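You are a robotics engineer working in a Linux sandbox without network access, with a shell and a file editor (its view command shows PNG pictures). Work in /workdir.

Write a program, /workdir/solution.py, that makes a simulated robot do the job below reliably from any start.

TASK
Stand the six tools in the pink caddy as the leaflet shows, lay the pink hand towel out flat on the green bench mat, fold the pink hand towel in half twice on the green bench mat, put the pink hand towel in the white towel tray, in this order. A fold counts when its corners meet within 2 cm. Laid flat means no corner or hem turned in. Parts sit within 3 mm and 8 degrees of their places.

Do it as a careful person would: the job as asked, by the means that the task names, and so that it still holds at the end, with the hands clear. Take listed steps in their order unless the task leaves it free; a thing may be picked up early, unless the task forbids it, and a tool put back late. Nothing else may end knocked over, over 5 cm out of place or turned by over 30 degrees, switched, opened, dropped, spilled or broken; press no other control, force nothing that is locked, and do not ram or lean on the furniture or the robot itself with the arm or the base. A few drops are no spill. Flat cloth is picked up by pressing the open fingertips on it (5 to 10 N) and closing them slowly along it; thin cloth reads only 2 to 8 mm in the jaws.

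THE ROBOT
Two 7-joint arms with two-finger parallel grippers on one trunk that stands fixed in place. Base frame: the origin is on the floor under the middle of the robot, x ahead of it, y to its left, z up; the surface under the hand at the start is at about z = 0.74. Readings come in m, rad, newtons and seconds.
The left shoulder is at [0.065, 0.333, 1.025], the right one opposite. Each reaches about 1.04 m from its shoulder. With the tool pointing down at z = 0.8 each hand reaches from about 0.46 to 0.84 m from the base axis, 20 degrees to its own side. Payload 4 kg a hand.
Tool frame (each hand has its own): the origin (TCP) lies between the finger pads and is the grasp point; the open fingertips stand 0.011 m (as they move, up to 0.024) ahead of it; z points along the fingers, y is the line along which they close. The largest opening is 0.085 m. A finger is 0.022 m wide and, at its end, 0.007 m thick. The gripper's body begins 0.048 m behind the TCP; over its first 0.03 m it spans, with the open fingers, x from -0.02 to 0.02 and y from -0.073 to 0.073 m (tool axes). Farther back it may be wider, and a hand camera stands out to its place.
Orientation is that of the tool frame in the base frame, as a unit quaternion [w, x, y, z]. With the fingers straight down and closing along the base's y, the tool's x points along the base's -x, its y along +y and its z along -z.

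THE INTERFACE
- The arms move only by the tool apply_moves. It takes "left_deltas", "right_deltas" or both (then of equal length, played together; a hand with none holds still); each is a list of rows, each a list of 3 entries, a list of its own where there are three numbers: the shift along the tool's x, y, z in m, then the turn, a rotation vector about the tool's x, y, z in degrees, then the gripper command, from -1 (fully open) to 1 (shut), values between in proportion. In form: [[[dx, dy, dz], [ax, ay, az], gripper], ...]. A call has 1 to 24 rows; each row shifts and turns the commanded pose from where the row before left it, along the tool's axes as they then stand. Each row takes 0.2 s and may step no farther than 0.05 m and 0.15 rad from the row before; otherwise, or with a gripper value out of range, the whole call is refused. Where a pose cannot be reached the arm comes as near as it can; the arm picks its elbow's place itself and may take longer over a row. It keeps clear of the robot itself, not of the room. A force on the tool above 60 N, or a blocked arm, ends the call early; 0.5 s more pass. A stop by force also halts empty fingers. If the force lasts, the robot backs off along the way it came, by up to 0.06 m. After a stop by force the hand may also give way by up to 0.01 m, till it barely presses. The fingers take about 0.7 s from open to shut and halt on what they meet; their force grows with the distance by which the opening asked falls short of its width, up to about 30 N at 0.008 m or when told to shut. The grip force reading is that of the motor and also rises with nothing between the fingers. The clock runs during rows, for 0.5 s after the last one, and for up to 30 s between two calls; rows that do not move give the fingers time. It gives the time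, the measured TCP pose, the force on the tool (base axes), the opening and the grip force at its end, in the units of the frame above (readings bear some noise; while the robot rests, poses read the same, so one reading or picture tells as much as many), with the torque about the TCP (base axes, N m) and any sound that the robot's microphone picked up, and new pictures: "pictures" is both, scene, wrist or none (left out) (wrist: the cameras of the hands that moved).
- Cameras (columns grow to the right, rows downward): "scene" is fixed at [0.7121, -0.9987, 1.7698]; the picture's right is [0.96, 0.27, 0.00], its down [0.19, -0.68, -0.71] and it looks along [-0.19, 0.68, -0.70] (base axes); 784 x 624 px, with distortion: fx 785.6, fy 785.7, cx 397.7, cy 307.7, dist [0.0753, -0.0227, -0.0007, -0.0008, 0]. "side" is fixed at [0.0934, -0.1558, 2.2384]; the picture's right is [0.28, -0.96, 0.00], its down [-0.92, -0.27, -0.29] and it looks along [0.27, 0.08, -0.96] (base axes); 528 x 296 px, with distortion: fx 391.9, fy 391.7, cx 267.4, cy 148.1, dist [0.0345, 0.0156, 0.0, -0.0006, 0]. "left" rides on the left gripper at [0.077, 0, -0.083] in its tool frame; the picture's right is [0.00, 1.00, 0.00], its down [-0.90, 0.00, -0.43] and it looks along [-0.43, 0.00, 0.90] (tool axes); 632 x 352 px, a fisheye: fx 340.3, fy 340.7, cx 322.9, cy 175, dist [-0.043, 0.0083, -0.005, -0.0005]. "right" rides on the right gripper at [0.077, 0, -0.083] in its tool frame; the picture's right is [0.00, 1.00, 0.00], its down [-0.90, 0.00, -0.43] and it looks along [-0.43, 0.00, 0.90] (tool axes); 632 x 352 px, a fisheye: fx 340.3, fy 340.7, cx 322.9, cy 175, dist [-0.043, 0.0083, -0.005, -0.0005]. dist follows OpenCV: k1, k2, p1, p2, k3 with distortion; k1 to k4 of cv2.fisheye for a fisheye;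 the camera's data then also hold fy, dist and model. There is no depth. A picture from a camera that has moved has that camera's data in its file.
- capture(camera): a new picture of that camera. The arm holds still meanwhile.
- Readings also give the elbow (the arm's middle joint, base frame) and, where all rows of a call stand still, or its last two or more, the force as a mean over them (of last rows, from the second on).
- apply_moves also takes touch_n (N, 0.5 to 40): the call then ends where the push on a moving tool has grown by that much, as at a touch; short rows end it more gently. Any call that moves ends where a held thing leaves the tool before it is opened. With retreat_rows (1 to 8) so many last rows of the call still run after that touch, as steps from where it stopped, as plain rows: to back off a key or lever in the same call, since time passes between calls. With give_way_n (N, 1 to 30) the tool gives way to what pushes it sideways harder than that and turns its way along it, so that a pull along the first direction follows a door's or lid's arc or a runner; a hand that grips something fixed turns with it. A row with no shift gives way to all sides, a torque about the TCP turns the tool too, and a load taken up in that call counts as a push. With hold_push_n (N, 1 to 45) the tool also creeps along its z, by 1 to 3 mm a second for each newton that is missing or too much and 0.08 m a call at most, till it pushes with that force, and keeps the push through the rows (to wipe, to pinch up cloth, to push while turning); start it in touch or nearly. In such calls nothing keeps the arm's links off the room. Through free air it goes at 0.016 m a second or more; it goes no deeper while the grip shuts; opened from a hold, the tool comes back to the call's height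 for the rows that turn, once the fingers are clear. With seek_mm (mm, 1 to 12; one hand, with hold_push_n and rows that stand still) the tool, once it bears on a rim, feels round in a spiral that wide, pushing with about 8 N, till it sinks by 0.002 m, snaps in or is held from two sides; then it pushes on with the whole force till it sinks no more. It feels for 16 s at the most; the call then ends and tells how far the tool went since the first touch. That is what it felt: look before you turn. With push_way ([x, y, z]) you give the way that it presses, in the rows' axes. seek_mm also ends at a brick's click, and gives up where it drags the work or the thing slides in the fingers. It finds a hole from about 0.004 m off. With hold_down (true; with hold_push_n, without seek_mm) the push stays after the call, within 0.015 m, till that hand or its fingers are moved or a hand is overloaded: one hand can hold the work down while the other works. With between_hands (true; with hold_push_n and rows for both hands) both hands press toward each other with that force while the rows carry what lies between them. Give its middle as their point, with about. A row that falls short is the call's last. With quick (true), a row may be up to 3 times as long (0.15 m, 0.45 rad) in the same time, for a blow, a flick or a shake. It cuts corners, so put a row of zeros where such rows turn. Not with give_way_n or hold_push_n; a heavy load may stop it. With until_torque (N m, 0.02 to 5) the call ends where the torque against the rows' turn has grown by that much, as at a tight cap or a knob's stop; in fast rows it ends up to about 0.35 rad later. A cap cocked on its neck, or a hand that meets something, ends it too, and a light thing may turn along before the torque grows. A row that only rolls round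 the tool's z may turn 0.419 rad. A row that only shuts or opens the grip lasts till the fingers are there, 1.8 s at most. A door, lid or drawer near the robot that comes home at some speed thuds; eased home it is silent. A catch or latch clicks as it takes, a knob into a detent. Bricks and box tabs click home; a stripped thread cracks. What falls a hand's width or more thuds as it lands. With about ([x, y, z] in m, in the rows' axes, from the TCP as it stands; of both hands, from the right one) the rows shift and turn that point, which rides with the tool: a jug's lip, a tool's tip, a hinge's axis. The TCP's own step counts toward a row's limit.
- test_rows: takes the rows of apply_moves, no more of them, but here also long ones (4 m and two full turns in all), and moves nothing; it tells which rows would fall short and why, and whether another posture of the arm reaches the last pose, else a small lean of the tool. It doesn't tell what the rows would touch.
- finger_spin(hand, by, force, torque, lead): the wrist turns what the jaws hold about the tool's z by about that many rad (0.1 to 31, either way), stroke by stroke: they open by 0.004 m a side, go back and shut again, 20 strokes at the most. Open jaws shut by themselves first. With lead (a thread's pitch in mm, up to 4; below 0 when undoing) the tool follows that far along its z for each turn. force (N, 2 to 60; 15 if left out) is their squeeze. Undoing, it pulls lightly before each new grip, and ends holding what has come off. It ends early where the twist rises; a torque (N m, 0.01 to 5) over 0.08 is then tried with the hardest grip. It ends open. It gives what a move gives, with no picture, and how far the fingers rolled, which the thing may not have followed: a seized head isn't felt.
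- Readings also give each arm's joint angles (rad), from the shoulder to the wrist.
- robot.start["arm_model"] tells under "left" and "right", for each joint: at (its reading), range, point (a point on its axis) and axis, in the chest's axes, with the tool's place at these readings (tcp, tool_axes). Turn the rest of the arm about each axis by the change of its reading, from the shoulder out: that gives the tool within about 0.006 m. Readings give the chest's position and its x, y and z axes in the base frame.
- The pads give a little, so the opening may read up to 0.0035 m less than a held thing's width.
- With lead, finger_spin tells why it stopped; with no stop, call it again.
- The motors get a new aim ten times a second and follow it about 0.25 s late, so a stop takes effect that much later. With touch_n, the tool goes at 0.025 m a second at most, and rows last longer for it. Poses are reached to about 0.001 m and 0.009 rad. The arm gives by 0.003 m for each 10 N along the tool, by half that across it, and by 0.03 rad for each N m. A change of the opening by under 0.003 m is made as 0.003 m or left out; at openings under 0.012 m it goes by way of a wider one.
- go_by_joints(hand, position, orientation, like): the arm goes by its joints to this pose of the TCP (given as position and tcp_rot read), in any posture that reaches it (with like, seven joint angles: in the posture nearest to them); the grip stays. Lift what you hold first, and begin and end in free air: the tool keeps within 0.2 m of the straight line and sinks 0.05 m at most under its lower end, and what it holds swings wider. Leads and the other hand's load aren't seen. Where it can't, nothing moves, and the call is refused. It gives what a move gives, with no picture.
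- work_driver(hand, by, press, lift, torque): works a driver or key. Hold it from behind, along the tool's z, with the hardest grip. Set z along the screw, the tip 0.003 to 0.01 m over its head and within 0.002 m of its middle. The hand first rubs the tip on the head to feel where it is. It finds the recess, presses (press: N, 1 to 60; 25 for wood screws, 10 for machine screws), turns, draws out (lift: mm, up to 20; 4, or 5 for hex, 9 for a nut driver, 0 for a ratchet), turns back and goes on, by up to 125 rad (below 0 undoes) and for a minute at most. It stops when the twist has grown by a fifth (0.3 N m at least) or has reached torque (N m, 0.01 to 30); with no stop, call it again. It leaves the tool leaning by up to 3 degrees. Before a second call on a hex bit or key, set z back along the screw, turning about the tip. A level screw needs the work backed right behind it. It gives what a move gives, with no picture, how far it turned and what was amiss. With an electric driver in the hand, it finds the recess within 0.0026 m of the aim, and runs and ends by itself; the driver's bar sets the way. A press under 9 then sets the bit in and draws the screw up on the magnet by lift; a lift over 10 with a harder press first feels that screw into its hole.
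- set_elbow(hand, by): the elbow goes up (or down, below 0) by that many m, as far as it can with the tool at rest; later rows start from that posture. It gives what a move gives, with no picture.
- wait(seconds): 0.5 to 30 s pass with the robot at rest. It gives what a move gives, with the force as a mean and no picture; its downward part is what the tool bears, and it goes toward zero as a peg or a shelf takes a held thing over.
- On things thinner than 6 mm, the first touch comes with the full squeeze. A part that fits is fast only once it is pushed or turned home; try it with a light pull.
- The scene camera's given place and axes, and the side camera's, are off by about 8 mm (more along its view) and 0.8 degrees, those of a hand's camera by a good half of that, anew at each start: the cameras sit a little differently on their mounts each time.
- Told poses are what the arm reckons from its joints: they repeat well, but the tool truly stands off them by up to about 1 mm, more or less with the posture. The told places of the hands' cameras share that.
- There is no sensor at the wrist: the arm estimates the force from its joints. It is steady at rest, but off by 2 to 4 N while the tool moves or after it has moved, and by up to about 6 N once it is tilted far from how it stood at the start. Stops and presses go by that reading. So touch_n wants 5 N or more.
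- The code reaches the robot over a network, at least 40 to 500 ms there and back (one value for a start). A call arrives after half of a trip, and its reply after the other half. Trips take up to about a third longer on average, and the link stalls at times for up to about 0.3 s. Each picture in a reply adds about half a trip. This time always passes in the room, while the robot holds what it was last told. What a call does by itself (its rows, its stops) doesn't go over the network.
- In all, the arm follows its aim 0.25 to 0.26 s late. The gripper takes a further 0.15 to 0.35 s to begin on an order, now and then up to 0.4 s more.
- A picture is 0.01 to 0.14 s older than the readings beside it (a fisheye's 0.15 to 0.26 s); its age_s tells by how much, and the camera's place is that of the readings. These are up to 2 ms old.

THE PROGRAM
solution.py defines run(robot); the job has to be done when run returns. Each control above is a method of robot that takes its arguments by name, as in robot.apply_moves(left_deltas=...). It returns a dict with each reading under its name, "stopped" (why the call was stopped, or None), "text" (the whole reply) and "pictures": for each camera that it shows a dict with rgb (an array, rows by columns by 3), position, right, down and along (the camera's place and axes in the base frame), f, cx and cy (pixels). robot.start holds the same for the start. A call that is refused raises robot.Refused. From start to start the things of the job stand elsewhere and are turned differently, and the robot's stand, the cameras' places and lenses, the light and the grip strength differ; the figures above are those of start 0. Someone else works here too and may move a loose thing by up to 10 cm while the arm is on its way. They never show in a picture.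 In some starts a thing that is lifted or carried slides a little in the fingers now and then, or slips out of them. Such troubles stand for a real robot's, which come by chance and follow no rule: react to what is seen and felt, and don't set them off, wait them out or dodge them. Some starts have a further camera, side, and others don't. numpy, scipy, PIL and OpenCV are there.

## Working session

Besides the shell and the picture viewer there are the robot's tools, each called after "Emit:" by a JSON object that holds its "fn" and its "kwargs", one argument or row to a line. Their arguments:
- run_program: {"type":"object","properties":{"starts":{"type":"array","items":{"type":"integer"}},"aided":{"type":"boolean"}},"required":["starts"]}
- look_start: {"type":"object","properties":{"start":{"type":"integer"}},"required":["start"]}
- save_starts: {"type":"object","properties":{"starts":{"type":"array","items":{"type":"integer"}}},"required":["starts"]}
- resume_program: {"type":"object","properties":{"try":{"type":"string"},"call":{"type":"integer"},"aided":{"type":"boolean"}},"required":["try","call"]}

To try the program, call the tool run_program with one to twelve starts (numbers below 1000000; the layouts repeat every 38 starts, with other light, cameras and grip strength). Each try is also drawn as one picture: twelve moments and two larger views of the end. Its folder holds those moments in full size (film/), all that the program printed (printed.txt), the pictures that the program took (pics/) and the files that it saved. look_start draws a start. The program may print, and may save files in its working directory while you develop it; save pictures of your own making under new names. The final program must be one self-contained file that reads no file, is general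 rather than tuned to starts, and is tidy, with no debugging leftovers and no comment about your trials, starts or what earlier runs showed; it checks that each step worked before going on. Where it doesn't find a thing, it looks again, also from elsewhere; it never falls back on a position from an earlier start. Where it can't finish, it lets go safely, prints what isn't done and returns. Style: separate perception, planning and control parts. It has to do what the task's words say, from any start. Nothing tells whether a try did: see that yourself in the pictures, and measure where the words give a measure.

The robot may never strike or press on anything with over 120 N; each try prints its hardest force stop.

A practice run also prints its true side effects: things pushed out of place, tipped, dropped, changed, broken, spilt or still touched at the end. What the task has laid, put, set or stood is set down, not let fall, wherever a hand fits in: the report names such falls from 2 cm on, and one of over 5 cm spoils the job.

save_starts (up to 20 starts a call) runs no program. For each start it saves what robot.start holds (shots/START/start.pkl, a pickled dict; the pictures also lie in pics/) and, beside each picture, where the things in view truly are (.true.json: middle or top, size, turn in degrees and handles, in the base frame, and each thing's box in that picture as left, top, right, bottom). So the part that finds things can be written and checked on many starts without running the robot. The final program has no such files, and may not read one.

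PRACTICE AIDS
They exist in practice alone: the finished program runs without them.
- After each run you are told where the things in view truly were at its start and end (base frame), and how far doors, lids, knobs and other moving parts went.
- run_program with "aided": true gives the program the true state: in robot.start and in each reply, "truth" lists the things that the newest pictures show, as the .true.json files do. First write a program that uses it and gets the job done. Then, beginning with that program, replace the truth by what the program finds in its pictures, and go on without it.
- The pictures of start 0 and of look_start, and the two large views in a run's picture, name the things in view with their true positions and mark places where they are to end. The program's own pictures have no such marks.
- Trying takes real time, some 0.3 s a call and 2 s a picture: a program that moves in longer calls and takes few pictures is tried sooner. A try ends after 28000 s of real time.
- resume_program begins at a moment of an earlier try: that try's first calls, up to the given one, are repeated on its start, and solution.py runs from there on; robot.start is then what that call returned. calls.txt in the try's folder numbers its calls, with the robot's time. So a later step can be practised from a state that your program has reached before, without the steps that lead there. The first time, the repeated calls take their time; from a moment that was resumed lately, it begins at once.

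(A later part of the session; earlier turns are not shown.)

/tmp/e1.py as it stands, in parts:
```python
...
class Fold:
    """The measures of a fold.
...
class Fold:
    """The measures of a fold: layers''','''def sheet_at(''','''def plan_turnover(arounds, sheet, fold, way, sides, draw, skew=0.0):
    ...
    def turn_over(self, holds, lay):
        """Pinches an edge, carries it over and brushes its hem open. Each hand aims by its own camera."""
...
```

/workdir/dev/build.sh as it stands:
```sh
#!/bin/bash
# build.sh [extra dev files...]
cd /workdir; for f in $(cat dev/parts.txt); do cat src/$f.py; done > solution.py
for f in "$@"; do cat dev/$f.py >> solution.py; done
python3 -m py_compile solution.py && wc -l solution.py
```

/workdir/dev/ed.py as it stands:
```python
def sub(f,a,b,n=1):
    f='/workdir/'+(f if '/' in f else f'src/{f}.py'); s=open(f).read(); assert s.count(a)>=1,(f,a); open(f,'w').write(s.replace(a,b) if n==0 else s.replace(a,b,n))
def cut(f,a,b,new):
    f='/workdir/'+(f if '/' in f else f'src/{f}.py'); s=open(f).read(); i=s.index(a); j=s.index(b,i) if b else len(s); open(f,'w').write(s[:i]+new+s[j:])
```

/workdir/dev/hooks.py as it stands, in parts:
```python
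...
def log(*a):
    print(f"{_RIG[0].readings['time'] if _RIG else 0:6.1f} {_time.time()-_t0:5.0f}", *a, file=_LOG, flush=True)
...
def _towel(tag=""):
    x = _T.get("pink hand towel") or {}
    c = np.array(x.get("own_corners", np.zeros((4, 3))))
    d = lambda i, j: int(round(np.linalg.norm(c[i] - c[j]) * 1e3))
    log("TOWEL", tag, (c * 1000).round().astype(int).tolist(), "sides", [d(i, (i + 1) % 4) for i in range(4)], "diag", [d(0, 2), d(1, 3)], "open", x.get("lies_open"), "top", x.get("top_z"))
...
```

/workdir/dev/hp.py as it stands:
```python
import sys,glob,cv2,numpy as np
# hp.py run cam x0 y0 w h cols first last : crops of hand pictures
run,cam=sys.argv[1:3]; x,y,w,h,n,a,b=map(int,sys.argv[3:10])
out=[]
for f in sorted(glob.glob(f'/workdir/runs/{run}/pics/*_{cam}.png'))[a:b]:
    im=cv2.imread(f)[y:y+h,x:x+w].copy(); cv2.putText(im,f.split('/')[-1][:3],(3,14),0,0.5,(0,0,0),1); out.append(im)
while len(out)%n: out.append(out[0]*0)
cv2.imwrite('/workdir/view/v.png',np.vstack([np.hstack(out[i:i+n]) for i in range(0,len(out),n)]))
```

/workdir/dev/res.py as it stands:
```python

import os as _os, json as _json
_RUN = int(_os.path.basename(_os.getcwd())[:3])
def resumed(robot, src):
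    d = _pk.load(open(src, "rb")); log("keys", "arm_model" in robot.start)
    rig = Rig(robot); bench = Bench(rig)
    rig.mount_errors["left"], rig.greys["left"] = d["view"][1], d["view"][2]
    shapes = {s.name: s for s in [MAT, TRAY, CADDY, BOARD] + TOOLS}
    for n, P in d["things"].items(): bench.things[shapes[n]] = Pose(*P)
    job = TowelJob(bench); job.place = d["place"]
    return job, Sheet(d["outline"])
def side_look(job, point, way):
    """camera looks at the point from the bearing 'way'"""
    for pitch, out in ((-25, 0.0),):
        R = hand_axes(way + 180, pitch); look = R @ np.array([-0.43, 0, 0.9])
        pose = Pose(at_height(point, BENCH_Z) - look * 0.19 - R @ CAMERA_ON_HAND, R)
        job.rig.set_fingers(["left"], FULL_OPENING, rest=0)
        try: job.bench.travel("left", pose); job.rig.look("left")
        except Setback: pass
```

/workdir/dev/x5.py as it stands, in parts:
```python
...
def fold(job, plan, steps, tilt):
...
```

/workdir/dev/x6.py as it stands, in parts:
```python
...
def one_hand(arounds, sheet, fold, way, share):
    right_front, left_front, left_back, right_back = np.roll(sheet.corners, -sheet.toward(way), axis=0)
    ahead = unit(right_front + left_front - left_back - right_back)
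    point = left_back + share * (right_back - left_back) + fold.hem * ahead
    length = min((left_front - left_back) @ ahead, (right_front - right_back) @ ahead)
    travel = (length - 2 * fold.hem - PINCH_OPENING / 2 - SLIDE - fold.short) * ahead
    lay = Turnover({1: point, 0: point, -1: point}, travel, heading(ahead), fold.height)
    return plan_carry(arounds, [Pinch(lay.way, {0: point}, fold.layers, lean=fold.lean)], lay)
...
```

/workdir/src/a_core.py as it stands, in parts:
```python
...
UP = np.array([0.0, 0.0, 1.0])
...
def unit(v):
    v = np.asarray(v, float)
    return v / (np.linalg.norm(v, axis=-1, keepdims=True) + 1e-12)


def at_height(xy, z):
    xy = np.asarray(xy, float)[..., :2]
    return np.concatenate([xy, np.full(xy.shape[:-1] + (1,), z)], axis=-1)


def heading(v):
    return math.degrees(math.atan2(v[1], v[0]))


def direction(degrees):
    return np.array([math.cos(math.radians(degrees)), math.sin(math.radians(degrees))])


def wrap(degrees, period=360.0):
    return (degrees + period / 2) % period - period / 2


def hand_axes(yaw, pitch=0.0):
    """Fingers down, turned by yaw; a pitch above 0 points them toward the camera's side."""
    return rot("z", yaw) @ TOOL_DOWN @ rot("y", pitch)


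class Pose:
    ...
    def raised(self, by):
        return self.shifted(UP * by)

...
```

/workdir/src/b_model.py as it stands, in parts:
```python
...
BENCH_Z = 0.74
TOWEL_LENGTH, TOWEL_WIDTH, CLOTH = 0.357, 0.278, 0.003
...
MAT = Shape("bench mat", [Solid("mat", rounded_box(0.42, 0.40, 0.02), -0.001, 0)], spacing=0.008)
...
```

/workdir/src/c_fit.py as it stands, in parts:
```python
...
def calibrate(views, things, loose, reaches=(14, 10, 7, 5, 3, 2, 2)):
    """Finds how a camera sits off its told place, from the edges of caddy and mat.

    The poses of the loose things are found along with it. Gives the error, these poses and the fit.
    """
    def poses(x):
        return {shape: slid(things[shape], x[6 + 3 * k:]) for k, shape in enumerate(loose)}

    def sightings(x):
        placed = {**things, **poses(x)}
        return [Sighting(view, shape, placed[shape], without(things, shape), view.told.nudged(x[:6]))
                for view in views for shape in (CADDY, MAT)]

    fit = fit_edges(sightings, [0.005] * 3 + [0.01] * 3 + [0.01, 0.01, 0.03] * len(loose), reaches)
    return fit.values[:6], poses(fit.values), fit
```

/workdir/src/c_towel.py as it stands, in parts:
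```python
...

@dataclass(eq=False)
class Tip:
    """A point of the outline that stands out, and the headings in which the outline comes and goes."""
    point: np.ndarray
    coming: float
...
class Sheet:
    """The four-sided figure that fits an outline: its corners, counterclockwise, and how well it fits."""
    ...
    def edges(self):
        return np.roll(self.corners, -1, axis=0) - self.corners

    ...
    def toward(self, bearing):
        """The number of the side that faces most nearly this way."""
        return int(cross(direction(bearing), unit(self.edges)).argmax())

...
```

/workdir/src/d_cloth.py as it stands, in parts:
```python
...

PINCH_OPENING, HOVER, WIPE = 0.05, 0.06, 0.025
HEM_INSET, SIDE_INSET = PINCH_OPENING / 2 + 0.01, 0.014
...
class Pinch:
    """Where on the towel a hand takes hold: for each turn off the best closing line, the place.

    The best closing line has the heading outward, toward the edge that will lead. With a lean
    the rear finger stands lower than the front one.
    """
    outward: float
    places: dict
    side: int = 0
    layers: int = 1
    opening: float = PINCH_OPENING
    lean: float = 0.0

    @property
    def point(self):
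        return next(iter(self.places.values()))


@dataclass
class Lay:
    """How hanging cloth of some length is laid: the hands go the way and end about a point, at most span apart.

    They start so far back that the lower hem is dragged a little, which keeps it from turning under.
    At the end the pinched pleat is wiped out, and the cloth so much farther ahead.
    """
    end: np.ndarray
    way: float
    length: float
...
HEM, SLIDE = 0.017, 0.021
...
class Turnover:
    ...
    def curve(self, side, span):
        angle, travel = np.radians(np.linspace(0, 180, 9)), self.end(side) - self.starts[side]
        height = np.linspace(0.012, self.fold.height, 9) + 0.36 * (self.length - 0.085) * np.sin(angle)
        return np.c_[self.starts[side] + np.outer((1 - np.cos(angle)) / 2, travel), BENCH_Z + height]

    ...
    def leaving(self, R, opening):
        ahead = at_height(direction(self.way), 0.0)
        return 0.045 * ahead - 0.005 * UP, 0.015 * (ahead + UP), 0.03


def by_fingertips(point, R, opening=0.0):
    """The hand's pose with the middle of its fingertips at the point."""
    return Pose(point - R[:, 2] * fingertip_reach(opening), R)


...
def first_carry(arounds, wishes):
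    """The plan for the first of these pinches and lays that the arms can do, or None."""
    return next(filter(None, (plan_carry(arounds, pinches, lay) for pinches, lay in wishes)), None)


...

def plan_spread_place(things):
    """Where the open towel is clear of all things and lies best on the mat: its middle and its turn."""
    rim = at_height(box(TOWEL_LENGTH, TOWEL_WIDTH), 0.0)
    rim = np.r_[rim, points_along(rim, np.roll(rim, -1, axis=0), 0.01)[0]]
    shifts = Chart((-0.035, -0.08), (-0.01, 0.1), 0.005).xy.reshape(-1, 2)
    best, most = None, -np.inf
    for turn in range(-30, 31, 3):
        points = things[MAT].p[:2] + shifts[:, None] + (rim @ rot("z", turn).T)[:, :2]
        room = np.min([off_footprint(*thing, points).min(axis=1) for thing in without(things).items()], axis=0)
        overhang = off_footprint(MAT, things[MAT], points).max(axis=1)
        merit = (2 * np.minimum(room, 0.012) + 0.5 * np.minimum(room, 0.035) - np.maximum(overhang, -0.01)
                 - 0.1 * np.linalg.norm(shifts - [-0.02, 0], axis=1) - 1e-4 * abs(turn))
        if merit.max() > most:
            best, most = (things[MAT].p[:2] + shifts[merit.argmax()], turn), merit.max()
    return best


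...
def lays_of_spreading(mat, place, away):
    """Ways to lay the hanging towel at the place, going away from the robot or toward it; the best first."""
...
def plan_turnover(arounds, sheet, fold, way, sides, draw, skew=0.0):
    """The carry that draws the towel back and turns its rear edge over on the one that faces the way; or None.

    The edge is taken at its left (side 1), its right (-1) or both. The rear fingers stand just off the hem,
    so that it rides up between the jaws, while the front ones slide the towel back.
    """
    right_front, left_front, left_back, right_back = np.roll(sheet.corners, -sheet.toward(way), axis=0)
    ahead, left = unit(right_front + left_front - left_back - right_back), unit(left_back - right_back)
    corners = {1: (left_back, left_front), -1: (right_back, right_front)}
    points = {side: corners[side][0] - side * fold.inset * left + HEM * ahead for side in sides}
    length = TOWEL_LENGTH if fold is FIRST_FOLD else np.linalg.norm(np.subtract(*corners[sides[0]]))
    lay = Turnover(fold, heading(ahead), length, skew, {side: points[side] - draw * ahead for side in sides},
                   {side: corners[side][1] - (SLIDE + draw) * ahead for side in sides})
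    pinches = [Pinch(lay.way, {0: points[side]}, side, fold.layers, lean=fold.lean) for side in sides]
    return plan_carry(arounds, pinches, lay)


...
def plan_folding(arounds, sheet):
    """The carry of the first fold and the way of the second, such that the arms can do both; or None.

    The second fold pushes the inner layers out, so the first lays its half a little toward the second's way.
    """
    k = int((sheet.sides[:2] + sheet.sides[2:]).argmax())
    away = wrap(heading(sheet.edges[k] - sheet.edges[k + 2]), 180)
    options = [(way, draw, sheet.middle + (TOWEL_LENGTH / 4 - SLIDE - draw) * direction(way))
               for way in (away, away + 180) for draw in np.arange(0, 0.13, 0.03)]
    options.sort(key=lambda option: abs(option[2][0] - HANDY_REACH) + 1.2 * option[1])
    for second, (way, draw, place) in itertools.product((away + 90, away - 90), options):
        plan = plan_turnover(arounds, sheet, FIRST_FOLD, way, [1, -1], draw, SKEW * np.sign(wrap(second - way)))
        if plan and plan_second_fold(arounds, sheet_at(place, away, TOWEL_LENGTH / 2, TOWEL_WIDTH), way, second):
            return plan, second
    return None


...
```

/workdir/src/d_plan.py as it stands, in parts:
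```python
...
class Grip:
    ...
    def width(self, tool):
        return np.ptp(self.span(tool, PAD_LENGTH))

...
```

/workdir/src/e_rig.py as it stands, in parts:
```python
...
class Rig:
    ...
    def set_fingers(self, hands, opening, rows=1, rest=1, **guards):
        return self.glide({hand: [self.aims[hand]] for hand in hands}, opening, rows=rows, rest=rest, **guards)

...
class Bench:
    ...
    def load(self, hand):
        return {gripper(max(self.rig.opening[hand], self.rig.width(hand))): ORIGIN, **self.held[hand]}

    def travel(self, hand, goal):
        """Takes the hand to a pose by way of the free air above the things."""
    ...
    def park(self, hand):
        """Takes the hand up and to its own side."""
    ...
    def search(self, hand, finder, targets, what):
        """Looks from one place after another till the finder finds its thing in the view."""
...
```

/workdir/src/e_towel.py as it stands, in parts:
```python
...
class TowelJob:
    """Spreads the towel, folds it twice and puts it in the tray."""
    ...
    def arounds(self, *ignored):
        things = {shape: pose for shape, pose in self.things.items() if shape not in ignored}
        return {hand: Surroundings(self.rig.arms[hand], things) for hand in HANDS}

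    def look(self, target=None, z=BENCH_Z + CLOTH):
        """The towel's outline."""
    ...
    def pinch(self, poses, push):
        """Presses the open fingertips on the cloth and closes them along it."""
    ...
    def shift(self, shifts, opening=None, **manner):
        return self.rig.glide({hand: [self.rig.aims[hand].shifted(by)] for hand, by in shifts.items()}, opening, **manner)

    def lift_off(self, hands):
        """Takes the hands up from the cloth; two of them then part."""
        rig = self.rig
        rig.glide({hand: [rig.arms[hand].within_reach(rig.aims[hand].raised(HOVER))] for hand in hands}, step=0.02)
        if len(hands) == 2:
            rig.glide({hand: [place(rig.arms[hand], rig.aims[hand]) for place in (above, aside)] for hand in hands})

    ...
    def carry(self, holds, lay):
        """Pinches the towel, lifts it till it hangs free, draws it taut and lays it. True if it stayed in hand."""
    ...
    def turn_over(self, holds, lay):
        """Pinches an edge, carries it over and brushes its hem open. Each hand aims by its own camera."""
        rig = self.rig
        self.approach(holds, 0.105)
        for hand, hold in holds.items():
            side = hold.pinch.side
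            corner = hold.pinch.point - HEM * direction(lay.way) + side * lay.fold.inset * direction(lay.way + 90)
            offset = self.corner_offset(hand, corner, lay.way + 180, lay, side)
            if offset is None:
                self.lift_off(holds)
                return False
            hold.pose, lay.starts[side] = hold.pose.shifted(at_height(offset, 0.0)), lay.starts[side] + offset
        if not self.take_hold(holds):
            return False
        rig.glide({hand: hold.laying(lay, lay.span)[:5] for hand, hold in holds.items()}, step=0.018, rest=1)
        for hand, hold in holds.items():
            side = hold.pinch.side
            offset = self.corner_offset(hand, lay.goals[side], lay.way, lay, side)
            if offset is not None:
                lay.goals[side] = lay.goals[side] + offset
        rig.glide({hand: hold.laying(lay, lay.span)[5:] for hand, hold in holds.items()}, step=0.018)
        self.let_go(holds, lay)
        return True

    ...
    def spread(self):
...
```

View /workdir/view/v.png

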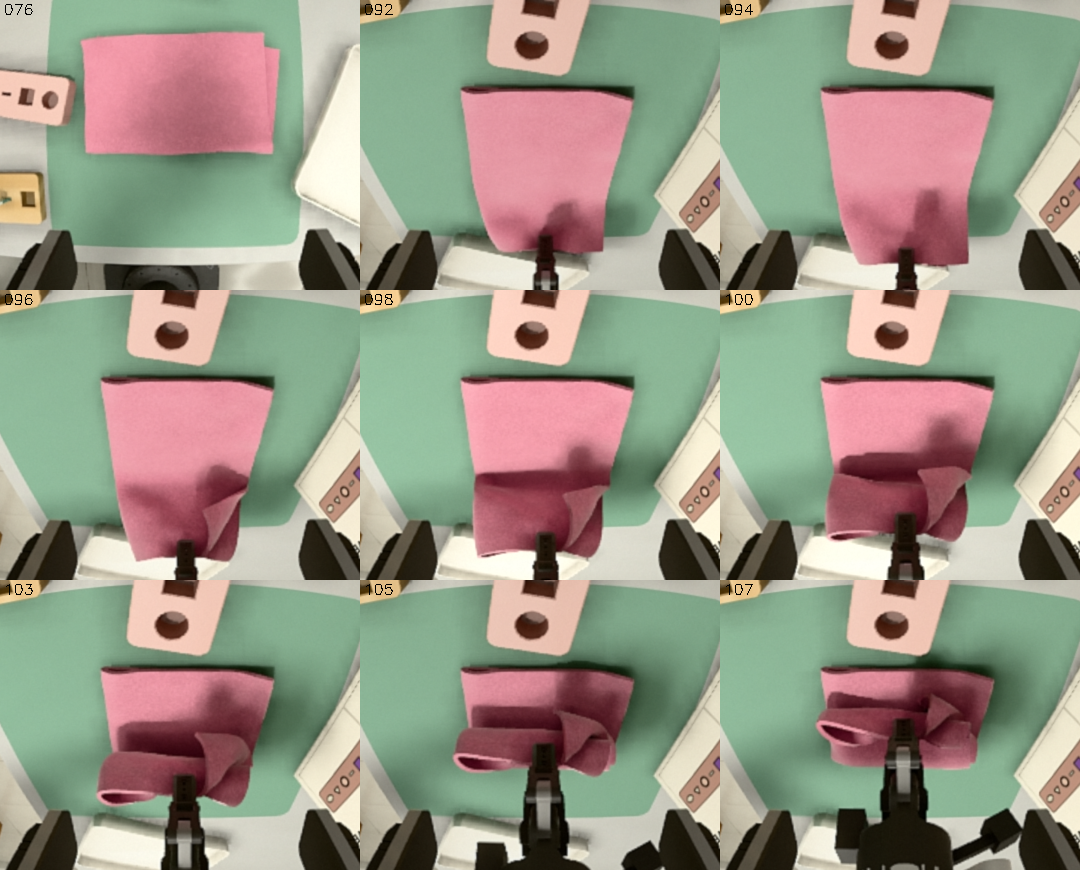

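```bash
cd /workdir && cat > dev/f1.py <<'P'
import sys,re,glob,ast,numpy as np
for f in sorted(sum([glob.glob(f'/workdir/runs/{p}/log.txt') for p in sys.argv[1:]],[]),key=lambda f:int(f.split('start')[-1].split('/')[0])):
    L=open(f).read().split('\n'); idx=[i for i,l in enumerate(L) if 'CARRY' in l and l.endswith('F1')]
    for i0 in idx:
        way=float(L[i0].split(' way ')[1].split()[0]); u=np.array([np.cos(np.radians(way)),np.sin(np.radians(way))]); v=np.array([-u[1],u[0]])
        T=lambda l:np.array(ast.literal_eval(re.search(r'\[\[.*?\]\]',l).group()),float)
        c0=T([l for l in L[:i0] if 'TOWEL look' in l][-1]); tw={}; hands={}; last=None
        for l in L[i0+1:]:
            m=re.findall(r'\| [lr] (\[.*?\])',l)
            if len(m)==2: last=sorted([np.array(ast.literal_eval(x))*1e3 for x in m],key=lambda p:-p[:2]@v)
            if 'hold_push' in l and 'P' not in hands: hands['P']=last
            if 'TOWEL' in l:
                tag=l.split('TOWEL')[1].split()[0]; tw[tag]=T(l); hands[tag]=last
                if tag=='look': break
        if 'laid' not in tw: continue
        rear=sorted(np.argsort(c0[:,:2]@u)[:2],key=lambda i:-c0[i,:2]@v); out=[]
        for k,r in enumerate(rear):
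            a=lambda c,i:c[i,:2]@u; P=hands['P'][k][:2]@u; F=3-r; E=hands['laid'][k][:2]@u
            out.append(f"len {a(c0,F)-a(c0,r):.0f} hem {P-a(c0,r):.0f} slide {a(c0,F)-a(tw['hang'],F):.0f}+{a(tw['hang'],F)-a(tw['laid'],F):.0f}+{a(tw['laid'],F)-a(tw['look'],F):.0f} Fz {tw['hang'][F,2]-740:.0f} E-F {E-a(tw['laid'],F):.0f} la {a(tw['laid'],r)-E:+.0f}^{tw['laid'][r,2]-740:.0f} tip-E {a(tw['look'],r)-E:.0f} over {a(tw['look'],r)-a(tw['look'],F):+.0f}^{tw['look'][r,2]-740:.0f}")
        print(f.split('/')[-2][9:].ljust(2),' || '.join(out))
P
python dev/f1.py '044_*'; grep -A26 "kind F1" runs/044_start20/log.txt | cut -c14-240 | tail -19
```

```text
1  len 357 hem 17 slide 20+28+-1 Fz 9 E-F -36 la -1^22 tip-E 48 over +11^16 || len 356 hem 14 slide 22+29+0 Fz 3 E-F -33 la -1^29 tip-E 57 over +24^16
4  len 355 hem 22 slide 14+1+-1 Fz 7 E-F -39 la -1^32 tip-E 47 over +7^13 || len 357 hem 18 slide 19+1+0 Fz 3 E-F -28 la -0^30 tip-E 43 over +14^17
7  len 357 hem 15 slide 21+29+0 Fz 4 E-F -37 la -2^32 tip-E 53 over +16^10 || len 358 hem 14 slide 21+28+1 Fz 3 E-F -33 la -1^21 tip-E 52 over +20^17
8  len 354 hem 19 slide 17+0+0 Fz 3 E-F -35 la +0^27 tip-E 50 over +15^14 || len 355 hem 13 slide 21+0+-0 Fz 3 E-F -44 la -0^31 tip-E 46 over +2^13
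20 len 357 hem 19 slide 17+-0+-1 Fz 9 E-F -32 la -1^23 tip-E 51 over +18^13 || len 356 hem 16 slide 21+1+0 Fz 3 E-F -24 la -1^24 tip-E 56 over +32^9
22 len 355 hem 15 slide 21+59+-1 Fz 9 E-F -38 la -1^26 tip-E 50 over +11^18 || len 356 hem 17 slide 20+58+0 Fz 3 E-F -24 la -1^30 tip-E 47 over +23^16
24 len 356 hem 14 slide 21+0+0 Fz 7 E-F -32 la -1^29 tip-E 44 over +13^20 || len 350 hem 11 slide 19+0+0 Fz 9 E-F -48 la -1^31 tip-E 46 over -2^16
26 len 356 hem 13 slide 21+0+0 Fz 7 E-F -39 la -1^34 tip-E 40 over +1^16 || len 355 hem 17 slide 17+1+0 Fz 3 E-F -32 la -1^30 tip-E 43 over +11^16
CORNER [5.5 2.5] true [[6.1, -3.0]]
  #76 apply 5  | l [0.264, 0.0257, 0.7771] e=[-0.3  0.3 -0.5] [ 0.1 -0.1  0.1] F=[-0.1, 0.0, 0.5] w=0.0503 gf=0.0 | r [0.2585, -0.2056, 0.7786] e=[-0.2 -0.1  0.1] [0.  0.2 0.1] F=[1.0, -0.3, 0.2] w=0.0503 gf=0.0  
  #77 apply 5 {'touch_n': 10} | l [0.2641, 0.025, 0.7653] e=[0. 0. 0.] [0. 0. 0.] F=[-0.1, 0.5, 2.3] w=0.0503 gf=0.5 | r [0.258, -0.2055, 0.7656] e=[0. 0. 0.] [0. 0. 0.] F=[2.1, 2.3, 2.9] w=0.0503 gf=0.4 stopped in row 5 (right
  #78 apply 5 {'hold_push_n': 8} | l [0.264, 0.025, 0.765] e=[-0.1  0.  -0.3] [ 0.2 -0.   0.1] F=[-0.3, 1.2, 8.0] w=0.0507 gf=1.0 | r [0.2583, -0.2056, 0.7653] e=[ 0.3 -0.1 -0.3] [ 0.2  0.1 -0.2] F=[0.3, 3.6, 7.3] w=0.0507 gf=1
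  #79 apply 5 {'hold_push_n': 8} | l [0.2651, 0.0243, 0.7675] e=[0. 0. 0.] [0. 0. 0.] F=[1.9, 0.6, 7.1] w=0.0044 gf=30.9 | r [0.2591, -0.2047, 0.7683] e=[1.1 0.8 2.7] [-0.4 -0.1  0. ] F=[1.6, 1.9, 6.8] w=0.0061 gf=22.7  
  #80 apply 5  | l [0.2641, 0.0251, 0.7723] e=[0. 0. 0.] [0. 0. 0.] F=[2.9, -0.7, 0.8] w=0.0044 gf=31.5 | r [0.2589, -0.2049, 0.7734] e=[ 0.9  0.6 -0.2] [-0.2 -0.2 -0.1] F=[0.9, 3.4, -0.4] w=0.0047 gf=18.7  
TOWEL hang [[265, 41, 749], [259, -229, 750], [577, -242, 743], [585, 35, 749]] sides [270, 318, 277, 320] diag [421, 419] open 0.94 top 0.767
  #81 apply 15  | l [0.4039, 0.0274, 0.8796] e=[ 1.2  0.6 -0.8] [ 0.1 -0.1 -0.2] F=[0.1, 0.3, -1.2] w=0.0044 gf=31.0 | r [0.406, -0.2019, 0.8786] e=[ 0.9  1.  -0.2] [-0.2 -0.2 -0.2] F=[0.7, 0.0, -0.1] w=0.0047 gf=18.1  
  #82 capture left
CORNER [ 6.5 -2. ] true [[-1.0, -3.9]]
  #83 capture right
CORNER [0.5 5. ] true [[-6.5, 1.9]]
  #84 apply 13  | l [0.553, 0.0257, 0.7871] e=[ 0.4 -0.2 -2.4] [ 0.1 -0.3 -0.2] F=[0.8, 2.1, -0.2] w=0.0044 gf=30.2 | r [0.5526, -0.2057, 0.7874] e=[ 1.5  0.6 -0.5] [-0.2 -0.2 -0.2] F=[2.5, 2.1, 0.9] w=0.0047 gf=18.7  
TOWEL laid [[552, 41, 763], [551, -230, 764], [576, -242, 743], [585, 34, 749]] sides [271, 35, 276, 37] diag [285, 267] open 0.47 top 0.781
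  #85 apply 4  | l [0.5526, 0.0259, 0.787] e=[-0.   0.  -2.5] [ 0.1 -0.1 -0.1] F=[0.7, 2.0, 0.1] w=0.03 gf=0.1 | r [0.5525, -0.2057, 0.7875] e=[ 1.4  0.6 -0.4] [-0.2 -0.3 -0.2] F=[2.3, 2.7, 0.9] w=0.03 gf=0.1  
  #86 apply 6  | l [0.5972, 0.0254, 0.782] e=[-0.4  0.3 -2.5] [ 0.1 -0.1  0. ] F=[1.1, 0.1, 0.3] w=0.03 gf=0.0 | r [0.5973, -0.2062, 0.7818] e=[ 1.2  0.9 -1.1] [-0.2 -0.2 -0.2] F=[0.6, 1.2, 1.5] w=0.03 gf=0.1  
  #87 apply 3  | l [0.6135, 0.0256, 0.7968] e=[ 0.9  0.7 -2.7] [ 0.1 -0.1 -0.2] F=[1.6, 0.7, 0.9] w=0.03 gf=0.0 | r [0.6121, -0.2064, 0.7975] e=[ 1.   0.9 -0.4] [-0.2 -0.2 -0.2] F=[1.7, -2.2, -0.5] w=0.03 gf=0.1  
  #88 apply 4  | l [0.6131, 0.0256, 0.8571] e=[ 0.5  0.7 -2.4] [ 0.1 -0.1  0. ] F=[1.3, -0.6, 0.1] w=0.03 gf=0.0 | r [0.6118, -0.2063, 0.857] e=[ 0.7  1.  -0.9] [-0.2 -0.2 -0.2] F=[2.3, 1.8, 0.6] w=0.03 gf=0.0  
  #89 apply 6  | l [0.6139, 0.1055, 0.9282] e=[ 1.3  0.6 -2.8] [ 0.3 -0.1 -0.2] F=[0.4, -0.1, -1.0] w=0.03 gf=0.0 | r [0.6121, -0.2866, 0.9307] e=[ 1.   0.7 -0.3] [-0.2 -0.2 -0.2] F=[3.9, 2.4, 1.4] w=0.03 gf=0.0  
```

```bash
cd /workdir && cat > dev/x8.py <<'P'

def _lg(self, holds, lay):
    rig = self.rig; ahead = at_height(direction(lay.way), 0.0)
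    def snap(tag): rig.look("left"); rig.look("right"); _towel(tag)
    snap("held")
    rig.set_fingers(holds, 0.03, rows=2, rest=2); snap("open")
    for k in range(3):
        self.shift(dict.fromkeys(holds, (0.045 * ahead - 0.005 * UP) / 3), step=0.008); snap("b%d" % k)
    self.shift(dict.fromkeys(holds, 0.015 * (ahead + UP)), step=0.008); snap("end")
    self.lift_off(holds)
TowelJob.let_go = _lg
def run(robot):
    job, sheet = resumed(robot, "/workdir/runs/044_start7/d095_towel.pkl")
    job.rig.mount_errors["right"] = _pk.load(open(sorted(_glob.glob("/workdir/runs/044_start7/d*_calib.pkl"))[1], "rb"))["error"]
    (holds, first), second = plan_folding(job.arounds(), sheet)
    job.turn_over(holds, first)
    job.look(z=BENCH_Z + 2 * CLOTH)
P
sed -i 's/^import os as _os, json as _json/import os as _os, json as _json, glob as _glob/' dev/res.py; ls runs/044_start7/*towel.pkl; dev/build.sh hooks film res x8
```

```text
runs/044_start7/d026_towel.pkl
runs/044_start7/d050_towel.pkl
runs/044_start7/d073_towel.pkl
runs/044_start7/d095_towel.pkl
runs/044_start7/d119_towel.pkl
runs/044_start7/d140_towel.pkl
runs/044_start7/d158_towel.pkl
2469 solution.py
```

Emit:
{"fn": "resume_program", "kwargs": {
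  "try": "044_start7",
  "call": 95,
  "aided": true
}}

```text
start 7: the program ran to its end; ended at 379 s after 38 calls; force stops 0; side effects: none; picture: runs/046_start7/film.png
truly, at the start (base frame, m): manicure caddy middle [0.675, 0.449, 0.76], turned -104.0 degrees; almond oil bottle middle [0.449, 0.415, 0.78], turned -90.0 degrees; shine block middle [0.452, 0.342, 0.785], turned 103.0 degrees; glass nail file middle [0.508, 0.348, 0.806], turned -90.0 degrees; dusting brush middle [0.56, 0.452, 0.789], turned 18.0 degrees; corrector pen middle [0.509, 0.43, 0.8], turned -90.0 degrees; balm stick middle [0.508, 0.47, 0.781], turned -90.0 degrees; pink hand towel middle [0.617, 0.053, 0.758], its own corners [[0.597, 0.086, 0.743], [0.569, -0.037, 0.743], [0.775, 0.042, 0.743], [0.624, 0.177, 0.746]], 36% lying open; green bench mat top [0.638, 0.08, 0.74], turned -90.0 degrees; towel tray top [0.659, -0.255, 0.744], turned -98.0 degrees; left manicure caddy parts board middle [0.508, 0.41, 0.752], turned -90.0 degrees
truly, at the end (base frame, m): manicure caddy middle [0.675, 0.449, 0.76], turned -104.0 degrees; almond oil bottle middle [0.449, 0.415, 0.78], turned -90.0 degrees; shine block middle [0.452, 0.342, 0.785], turned 103.0 degrees; glass nail file middle [0.508, 0.348, 0.806], turned -90.0 degrees; dusting brush middle [0.56, 0.452, 0.789], turned 18.0 degrees; corrector pen middle [0.509, 0.43, 0.8], turned -90.0 degrees; balm stick middle [0.508, 0.47, 0.781], turned -90.0 degrees; pink hand towel middle [0.668, 0.085, 0.747], its own corners [[0.759, 0.227, 0.749], [0.767, -0.045, 0.757], [0.743, -0.056, 0.743], [0.741, 0.222, 0.743]], 53% lying open; green bench mat top [0.638, 0.08, 0.74], turned -90.0 degrees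; towel tray top [0.659, -0.255, 0.744], turned -98.0 degrees; white towel tray middle [0.659, -0.255, 0.755], turned -98.0 degrees
```

```bash
cd /workdir && grep "TOWEL" runs/046_start7/log.txt | cut -c14-110; python dev/hp.py 046_start7 right 60 60 480 240 3 -6 99
```

```text
TOWEL hang [[448, 218, 750], [449, -57, 749], [771, -57, 743], [770, 222, 744]] sides [275, 322, 
TOWEL laid [[704, 224, 772], [713, -49, 761], [744, -52, 743], [741, 222, 744]] sides [273, 36, 2
TOWEL held [[704, 225, 772], [712, -49, 761], [744, -52, 743], [741, 222, 744]] sides [274, 37, 2
TOWEL open [[696, 227, 760], [702, -47, 762], [743, -56, 743], [741, 222, 745]] sides [274, 46, 2
TOWEL b0 [[696, 227, 760], [709, -49, 755], [743, -56, 743], [741, 222, 745]] sides [276, 37, 278
TOWEL b1 [[703, 227, 761], [724, -48, 754], [743, -56, 743], [741, 222, 744]] sides [276, 23, 278
TOWEL b2 [[715, 222, 765], [734, -45, 754], [743, -56, 743], [741, 222, 744]] sides [268, 18, 278
TOWEL end [[759, 227, 749], [747, -42, 772], [743, -56, 743], [741, 222, 743]] sides [270, 32, 27
TOWEL look [[759, 227, 749], [767, -45, 757], [743, -56, 743], [741, 222, 743]] sides [272, 30, 2
```

View /workdir/view/v.png

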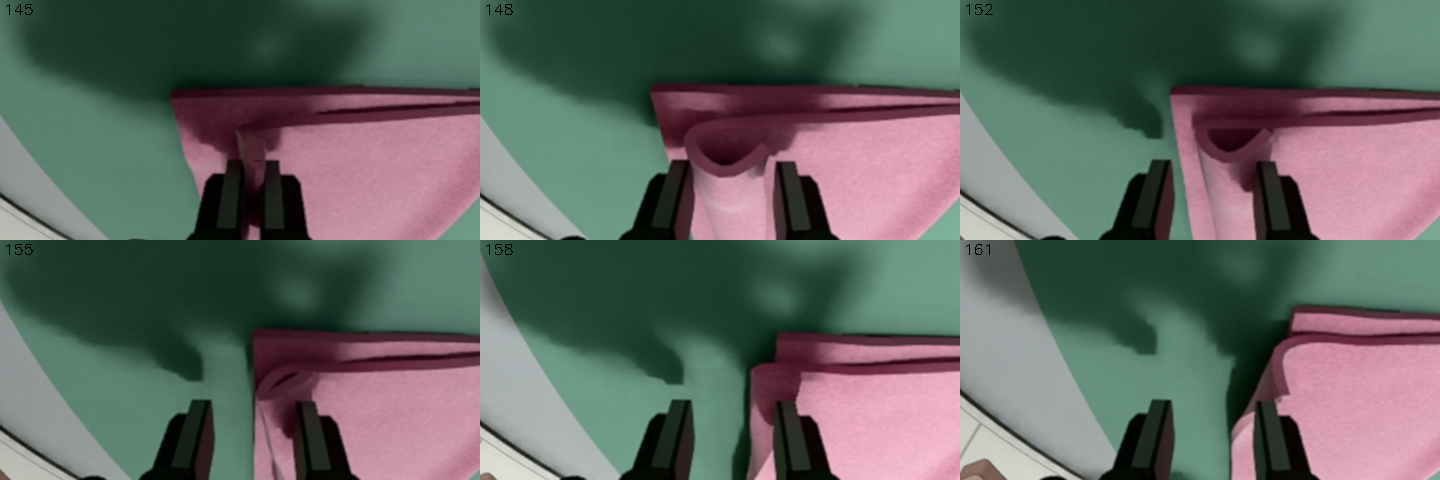

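```bash
cd /workdir && cat > dev/x9.py <<'P'

def probe(job, sheet, corner, k, opening, push, back, layers, turn=0):
    rig = job.rig
    inward = unit(sheet.middle - corner); out = heading(-inward) + turn
    point = corner + back * inward
    R = hand_axes(wrap(out + 90, 180) + 180 * (wrap(out + 90, 180) > 0) - 360 * (wrap(out + 90, 180) > 0))
    pose = by_fingertips(at_height(point, BENCH_Z + layers * CLOTH), R, opening)
    rig.set_fingers(["right"], opening, rest=0)
    job.bench.travel("right", pose.raised(0.05))
    job.pinch({"right": pose}, push); w = rig.width("right")
    job.shift({"right": 0.07 * UP}, step=0.02, rest=2)
    _towel(f"PROBE open {opening} push {push} back {back} w {w:.4f} {rig.width('right'):.4f}")
    job.shift({"right": -0.065 * UP}, step=0.02)
    rig.set_fingers(["right"], opening + 0.01, rows=4); job.lift_off(["right"]); _towel("after")
def run(robot):
    src = {47: "044_start26/d095", 48: "044_start8/d120"}[_RUN]
    job, sheet = resumed(robot, f"/workdir/runs/{src}_towel.pkl")
    job.bench.park("left"); job.rig.look("scene")
    for opening, push, back in [(0.022, 6, 0.04), (0.028, 6, 0.04), (0.034, 6, 0.045), (0.04, 6, 0.05)]:
        c = np.array(_T["pink hand towel"]["own_corners"]); corner = c[1, :2] if _RUN == 47 else c[c[:, 2].argmax(), :2]
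        probe(job, sheet, corner, 0, opening, push, back, 2 if _RUN == 47 else 4)
P
dev/build.sh hooks film res x9
```

```text
2473 solution.py
```

Emit:
{"fn": "resume_program", "kwargs": {
  "try": "044_start26",
  "call": 95,
  "aided": true
}}

```text
start 26: the program ran to its end; ended at 393 s after 47 calls; force stops 0; side effects: none; picture: runs/047_start26/film.png
truly, at the start (base frame, m): manicure caddy middle [0.549, 0.162, 0.76], turned 170.0 degrees; almond oil bottle middle [0.372, 0.308, 0.78], turned 107.0 degrees; shine block middle [0.379, 0.231, 0.785], turned 175.0 degrees; glass nail file middle [0.331, 0.159, 0.806], turned -85.0 degrees; dusting brush middle [0.316, 0.323, 0.793], turned -85.0 degrees; corrector pen middle [0.325, 0.241, 0.8], turned -85.0 degrees; balm stick middle [0.32, 0.281, 0.781], turned -85.0 degrees; pink hand towel middle [0.463, -0.076, 0.757], its own corners [[0.451, -0.045, 0.743], [0.399, -0.153, 0.744], [0.603, -0.122, 0.743], [0.562, 0.069, 0.745]], 45% lying open; green bench mat top [0.488, -0.07, 0.74], turned -90.0 degrees; towel tray top [0.474, -0.334, 0.744], turned -118.0 degrees; left manicure caddy parts board middle [0.325, 0.221, 0.752], turned -85.0 degrees; white towel tray middle [0.474, -0.334, 0.755], turned -118.0 degrees; manicure caddy leaflet middle [0.831, -0.06, 0.873], turned -91.0 degrees
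truly, at the end (base frame, m): manicure caddy middle [0.549, 0.162, 0.76], turned 170.0 degrees; almond oil bottle middle [0.372, 0.308, 0.78], turned 107.0 degrees; shine block middle [0.379, 0.231, 0.785], turned 175.0 degrees; glass nail file middle [0.331, 0.159, 0.806], turned -85.0 degrees; dusting brush middle [0.316, 0.323, 0.793], turned -85.0 degrees; corrector pen middle [0.325, 0.241, 0.8], turned -85.0 degrees; balm stick middle [0.32, 0.281, 0.781], turned -85.0 degrees; pink hand towel middle [0.599, -0.088, 0.748], its own corners [[0.711, 0.021, 0.745], [0.669, -0.178, 0.749], [0.673, -0.209, 0.743], [0.647, 0.062, 0.747]], 52% lying open; green bench mat top [0.488, -0.07, 0.74], turned -90.0 degrees; towel tray top [0.474, -0.334, 0.744], turned -118.0 degrees; manicure caddy leaflet middle [0.831, -0.06, 0.873], turned -91.0 degrees; white towel tray middle [0.474, -0.334, 0.755], turned -118.0 degrees; left manicure caddy parts board middle [0.325, 0.221, 0.752], turned -85.0 degrees
```

Emit:
{"fn": "resume_program", "kwargs": {
  "try": "044_start8",
  "call": 120,
  "aided": true
}}

```text
start 8: the program ran to its end; ended at 413 s after 47 calls; force stops 0; side effects: none; picture: runs/048_start8/film.png
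truly, at the start (base frame, m): manicure caddy middle [0.575, 0.276, 0.76], turned 84.0 degrees; almond oil bottle middle [0.408, 0.289, 0.784], turned -90.0 degrees; shine block middle [0.355, 0.313, 0.785], turned 0.0 degrees; glass nail file middle [0.408, 0.248, 0.806], turned -90.0 degrees; dusting brush middle [0.467, 0.341, 0.789], turned -90.0 degrees; corrector pen middle [0.409, 0.33, 0.8], turned -90.0 degrees; balm stick middle [0.408, 0.37, 0.781], turned -90.0 degrees; pink hand towel middle [0.475, -0.088, 0.76], its own corners [[0.477, -0.051, 0.743], [0.402, -0.155, 0.743], [0.6, -0.199, 0.743], [0.529, 0.027, 0.757]], 38% lying open; green bench mat top [0.538, -0.02, 0.74], turned -90.0 degrees; towel tray top [0.532, -0.347, 0.744], turned -68.0 degrees; left manicure caddy parts board middle [0.408, 0.31, 0.752], turned -90.0 degrees; white towel tray middle [0.532, -0.347, 0.755], turned -68.0 degrees
truly, at the end (base frame, m): manicure caddy middle [0.575, 0.276, 0.76], turned 84.0 degrees; almond oil bottle middle [0.408, 0.289, 0.784], turned -90.0 degrees; shine block middle [0.355, 0.313, 0.785], turned 0.0 degrees; glass nail file middle [0.408, 0.248, 0.806], turned -90.0 degrees; dusting brush middle [0.467, 0.341, 0.789], turned -90.0 degrees; corrector pen middle [0.409, 0.33, 0.8], turned -90.0 degrees; balm stick middle [0.408, 0.37, 0.781], turned -90.0 degrees; pink hand towel middle [0.415, 0.047, 0.754], its own corners [[0.338, 0.107, 0.743], [0.403, 0.056, 0.758], [0.344, 0.123, 0.753], [0.336, 0.114, 0.748]], 25% lying open; green bench mat top [0.538, -0.02, 0.74], turned -90.0 degrees; towel tray top [0.532, -0.347, 0.744], turned -68.0 degrees; left manicure caddy parts board middle [0.408, 0.31, 0.752], turned -90.0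 degrees; white towel tray middle [0.532, -0.347, 0.755], turned -68.0 degrees; manicure caddy leaflet middle [0.861, 0.067, 0.873], turned -96.0 degrees
```

```bash
cd /workdir && grep -h "TOWEL\|SETB" runs/047_*/log.txt runs/048_*/log.txt | cut -c14-160
```

```text
TOWEL PROBE open 0.022 push 6 back 0.04 w 0.0029 0.0029 [[654, 85, 750], [648, -158, 812], [635, -180, 743], [633, 87, 745]] sides [251, 74, 267, 2
TOWEL after [[654, 85, 751], [655, -180, 743], [636, -186, 743], [633, 87, 746]] sides [265, 20, 273, 22] diag [272, 268] open 0.53 top 0.762
TOWEL PROBE open 0.028 push 6 back 0.04 w 0.0061 0.0055 [[675, 65, 743], [653, -168, 802], [645, -190, 743], [640, 78, 744]] sides [241, 63, 268, 3
TOWEL after [[675, 65, 743], [671, -199, 743], [646, -194, 743], [640, 78, 744]] sides [264, 25, 272, 37] diag [261, 279] open 0.54 top 0.761
TOWEL PROBE open 0.034 push 6 back 0.045 w 0.0061 0.0061 [[685, 50, 743], [659, -183, 793], [664, -203, 743], [647, 65, 745]] sides [240, 54, 269, 
TOWEL after [[685, 51, 743], [667, -192, 749], [665, -204, 743], [647, 65, 745]] sides [244, 14, 270, 41] diag [256, 258] open 0.53 top 0.771
TOWEL PROBE open 0.04 push 6 back 0.05 w 0.0080 0.0080 [[711, 20, 745], [663, -166, 790], [672, -203, 743], [647, 62, 747]] sides [197, 60, 266, 77
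TOWEL after [[711, 21, 745], [669, -178, 749], [673, -209, 743], [647, 62, 747]] sides [203, 32, 272, 76] diag [233, 241] open 0.52 top 0.779
TOWEL PROBE open 0.022 push 6 back 0.04 w 0.0036 0.0036 [[347, 99, 743], [376, 89, 806], [352, 114, 753], [346, 106, 748]] sides [70, 63, 11, 9] di
TOWEL after [[346, 99, 743], [357, 101, 761], [351, 114, 753], [345, 106, 748]] sides [21, 16, 11, 9] diag [19, 18] open 0.26 top 0.773
TOWEL PROBE open 0.028 push 6 back 0.04 w 0.0060 0.0060 [[344, 102, 743], [373, 88, 808], [349, 117, 753], [343, 109, 748]] sides [73, 67, 11, 9] d
TOWEL after [[343, 103, 743], [368, 93, 760], [348, 118, 754], [342, 110, 748]] sides [32, 33, 12, 9] diag [19, 33] open 0.26 top 0.783
TOWEL PROBE open 0.034 push 6 back 0.045 w 0.0036 0.0036 [[343, 103, 743], [387, 90, 805], [349, 119, 753], [341, 110, 748]] sides [77, 71, 13, 9] 
TOWEL after [[340, 103, 743], [373, 97, 760], [346, 120, 753], [338, 110, 748]] sides [38, 36, 14, 9] diag [21, 39] open 0.26 top 0.778
TOWEL PROBE open 0.04 push 6 back 0.05 w 0.0076 0.0072 [[339, 106, 743], [401, 56, 780], [345, 122, 753], [337, 113, 748]] sides [88, 91, 13, 9] di
TOWEL after [[338, 107, 743], [403, 56, 758], [344, 123, 753], [336, 114, 748]] sides [84, 89, 13, 9] diag [20, 89] open 0.25 top 0.786
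```

```bash
cd /workdir && cat > /tmp/e2.py <<'P'
exec(open('/workdir/dev/ed.py').read())
cut('d_cloth','''    layers: int
    inset: float
    lean: float''','''

@dataclass
class Turnover''','''    layers: int
    opening: float
    hem: float
    inset: float
    lean: float
    height: float
    short: float
    release: float
    brush: tuple

    @property
    def slide(self):
        return self.opening / 2 - 0.004


FIRST_FOLD = Fold(1, 0.05, 0.017, 0.022, 4, 0.026, 0.016, 0.03, ((0.045, -0.005), (0.015, 0.015)))
SECOND_FOLD = Fold(2, 0.05, 0.017, 0.08, 8, 0.035, 0.016, 0.03, ((0.045, -0.005), (0.015, 0.015)))
''')
sub('d_cloth','''        return 0.045 * ahead - 0.005 * UP, 0.015 * (ahead + UP), 0.03''','''        return *(along * ahead + up * UP for along, up in self.fold.brush), self.fold.release''')
sub('d_cloth','0.36 * (self.length - 0.085)','0.36 * (self.length - 2 * (self.fold.hem + self.fold.slide) - 0.01)')
sub('d_cloth','+ HEM * ahead','+ fold.hem * ahead')
sub('d_cloth','(SLIDE + draw)','(fold.slide + draw)')
sub('d_cloth','side, fold.layers, lean=fold.lean)','side, fold.layers, fold.opening, fold.lean)')
sub('d_cloth','TOWEL_LENGTH / 4 - SLIDE - draw','TOWEL_LENGTH / 4 - FIRST_FOLD.slide - draw')
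sub('d_cloth','TOWEL_LENGTH if fold is FIRST_FOLD else','TOWEL_LENGTH if fold.layers == 1 else')
sub('e_towel','- HEM * direction','- lay.fold.hem * direction')
sub('d_cloth','''def plan_spread_place(''','''def plan_peeling(arounds, sheet, hem_way, place):
    """The carry that takes only the upper layer of the folded towel, by its hem, and lays the towel out; or None."""
    k = sheet.toward(hem_way)
    along, outward = unit(sheet.edges[k]), heading(sheet.edges[k]) - 90
    pinches = [Pinch(outward, {0: sheet.corners[(k + (side > 0)) % 4] - side * 0.03 * along - 0.04 * direction(outward)},
                     side, 2, PEEL_OPENING) for side in (-1, 1)]
    lays = lays_of_spreading(arounds["left"].mat, place, abs(wrap(outward)) < 120)
    return first_carry(arounds, ((pinches, lay) for lay in lays))


def plan_spread_place(''')
sub('d_cloth','PINCH_OPENING, HOVER, WIPE = 0.05, 0.06, 0.025','PINCH_OPENING, PEEL_OPENING, HOVER, WIPE = 0.05, 0.03, 0.06, 0.025')
sub('c_fit','[0.01, 0.01, 0.03] * len(loose)','[value for shape in loose for value in (0.01, 0.01, 1e-4 if shape is MAT else 0.03)]')
P
python /tmp/e2.py; cat >> dev/res.py <<'P'
def right_cam(job, src):
    job.rig.mount_errors["right"] = _pk.load(open(sorted(_glob.glob(f"/workdir/runs/{src}/d*_calib.pkl"))[1], "rb"))["error"]
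def setf(fold, **k):
    log("VERDICT", " ".join(str(v).replace(" ", "") for v in k.values()))
    for a, b in k.items(): setattr(fold, a, b)
P
cat > dev/x8.py <<'P'

def run(robot):
    job, sheet = resumed(robot, "/workdir/runs/044_start7/d095_towel.pkl"); right_cam(job, "044_start7")
    for o, hem, h, rel, br in [(0.026, 0.008, 0.02, 0.02, ((0.012, 0.004), (0.015, 0.015))), (0.032, 0.011, 0.022, 0.022, ((0.02, 0.004), (0.015, 0.015))),
                               (0.038, 0.013, 0.024, 0.026, ((0.025, 0.008), (0.02, 0.008))), (0.05, 0.017, 0.026, 0.03, ((0.03, 0.012), (0.03, 0.003)))]:
        setf(FIRST_FOLD, opening=o, hem=hem, height=h, release=rel, brush=br, short=0.008)
        (holds, first), second = plan_folding(job.arounds(), sheet)
        if job.turn_over(holds, first):
            sheet = Sheet(job.look(z=BENCH_Z + 2 * CLOTH))
            job.carry(*plan_peeling(job.arounds(), sheet, first.way, job.place)); job.away = False
        sheet = job.spread()
P
dev/build.sh hooks film res x8
```

```text
2486 solution.py
```

Emit:
{"fn": "resume_program", "kwargs": {
  "try": "044_start7",
  "call": 95,
  "aided": true
}}

```text
start 7: the program crashed; ended at 849 s after 170 calls; force stops 0; side effects: none; picture: runs/049_start7/film.png
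truly, at the start (base frame, m): manicure caddy middle [0.675, 0.449, 0.76], turned -104.0 degrees; almond oil bottle middle [0.449, 0.415, 0.78], turned -90.0 degrees; shine block middle [0.452, 0.342, 0.785], turned 103.0 degrees; glass nail file middle [0.508, 0.348, 0.806], turned -90.0 degrees; dusting brush middle [0.56, 0.452, 0.789], turned 18.0 degrees; corrector pen middle [0.509, 0.43, 0.8], turned -90.0 degrees; balm stick middle [0.508, 0.47, 0.781], turned -90.0 degrees; pink hand towel middle [0.617, 0.053, 0.758], its own corners [[0.597, 0.086, 0.743], [0.569, -0.037, 0.743], [0.775, 0.042, 0.743], [0.624, 0.177, 0.746]], 36% lying open; green bench mat top [0.638, 0.08, 0.74], turned -90.0 degrees; towel tray top [0.659, -0.255, 0.744], turned -98.0 degrees; left manicure caddy parts board middle [0.508, 0.41, 0.752], turned -90.0 degrees
truly, at the end (base frame, m): manicure caddy middle [0.675, 0.449, 0.76], turned -104.0 degrees; almond oil bottle middle [0.449, 0.415, 0.78], turned -90.0 degrees; shine block middle [0.452, 0.342, 0.785], turned 103.0 degrees; glass nail file middle [0.508, 0.348, 0.806], turned -90.0 degrees; dusting brush middle [0.56, 0.452, 0.789], turned 18.0 degrees; corrector pen middle [0.509, 0.43, 0.8], turned -90.0 degrees; balm stick middle [0.508, 0.47, 0.781], turned -90.0 degrees; pink hand towel middle [0.583, 0.065, 0.749], its own corners [[0.634, -0.076, 0.744], [0.785, 0.154, 0.743], [0.438, 0.179, 0.743], [0.5, -0.065, 0.743]], 66% lying open; green bench mat top [0.638, 0.08, 0.74], turned -90.0 degrees; towel tray top [0.659, -0.255, 0.744], turned -98.0 degrees; left manicure caddy parts board middle [0.508, 0.41, 0.752], turned -90.0 degrees; white towel tray middle [0.659, -0.255, 0.755], turned -98.0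 degrees
Traceback (most recent call last):
  File "solution.py", line 2486, in run
    sheet = job.spread()
  File "solution.py", line 2320, in spread
    raise Setback("the towel does not lie flat")
<run_path>.Setback: the towel does not lie flat
```

```bash
cd /workdir; python dev/st.py '049_*' -v | sed 's/</\n</g'; sed -i 's/^        c0=T(\[l for l in L\[:i0\] if .TOWEL look. in l\]\[-1\]); /        pre=[l for l in L[:i0] if "TOWEL look" in l]\n        if not pre: continue\n        c0=T(pre[-1]); /' dev/f1.py; python dev/f1.py '049_*'
```

```text
7 
<0.026 0.008 0.02 0.02 ((0.012,0.004),(0.015,0.015)) 0.008> |F1 w0 g2/3 g2/3 la L-22,+4 R-16,+9 0.53 L-6,+5 R+3,+9 |L2 w0 g6/8 0.46 |w180 g12/5 0.54 |w0 g6/5 0.56 |w180 g9/3 0.64 |w0 g5/4 0.63 |w0 g5 0.57 |w180 g6/9 [the towel does not lie flat]
```

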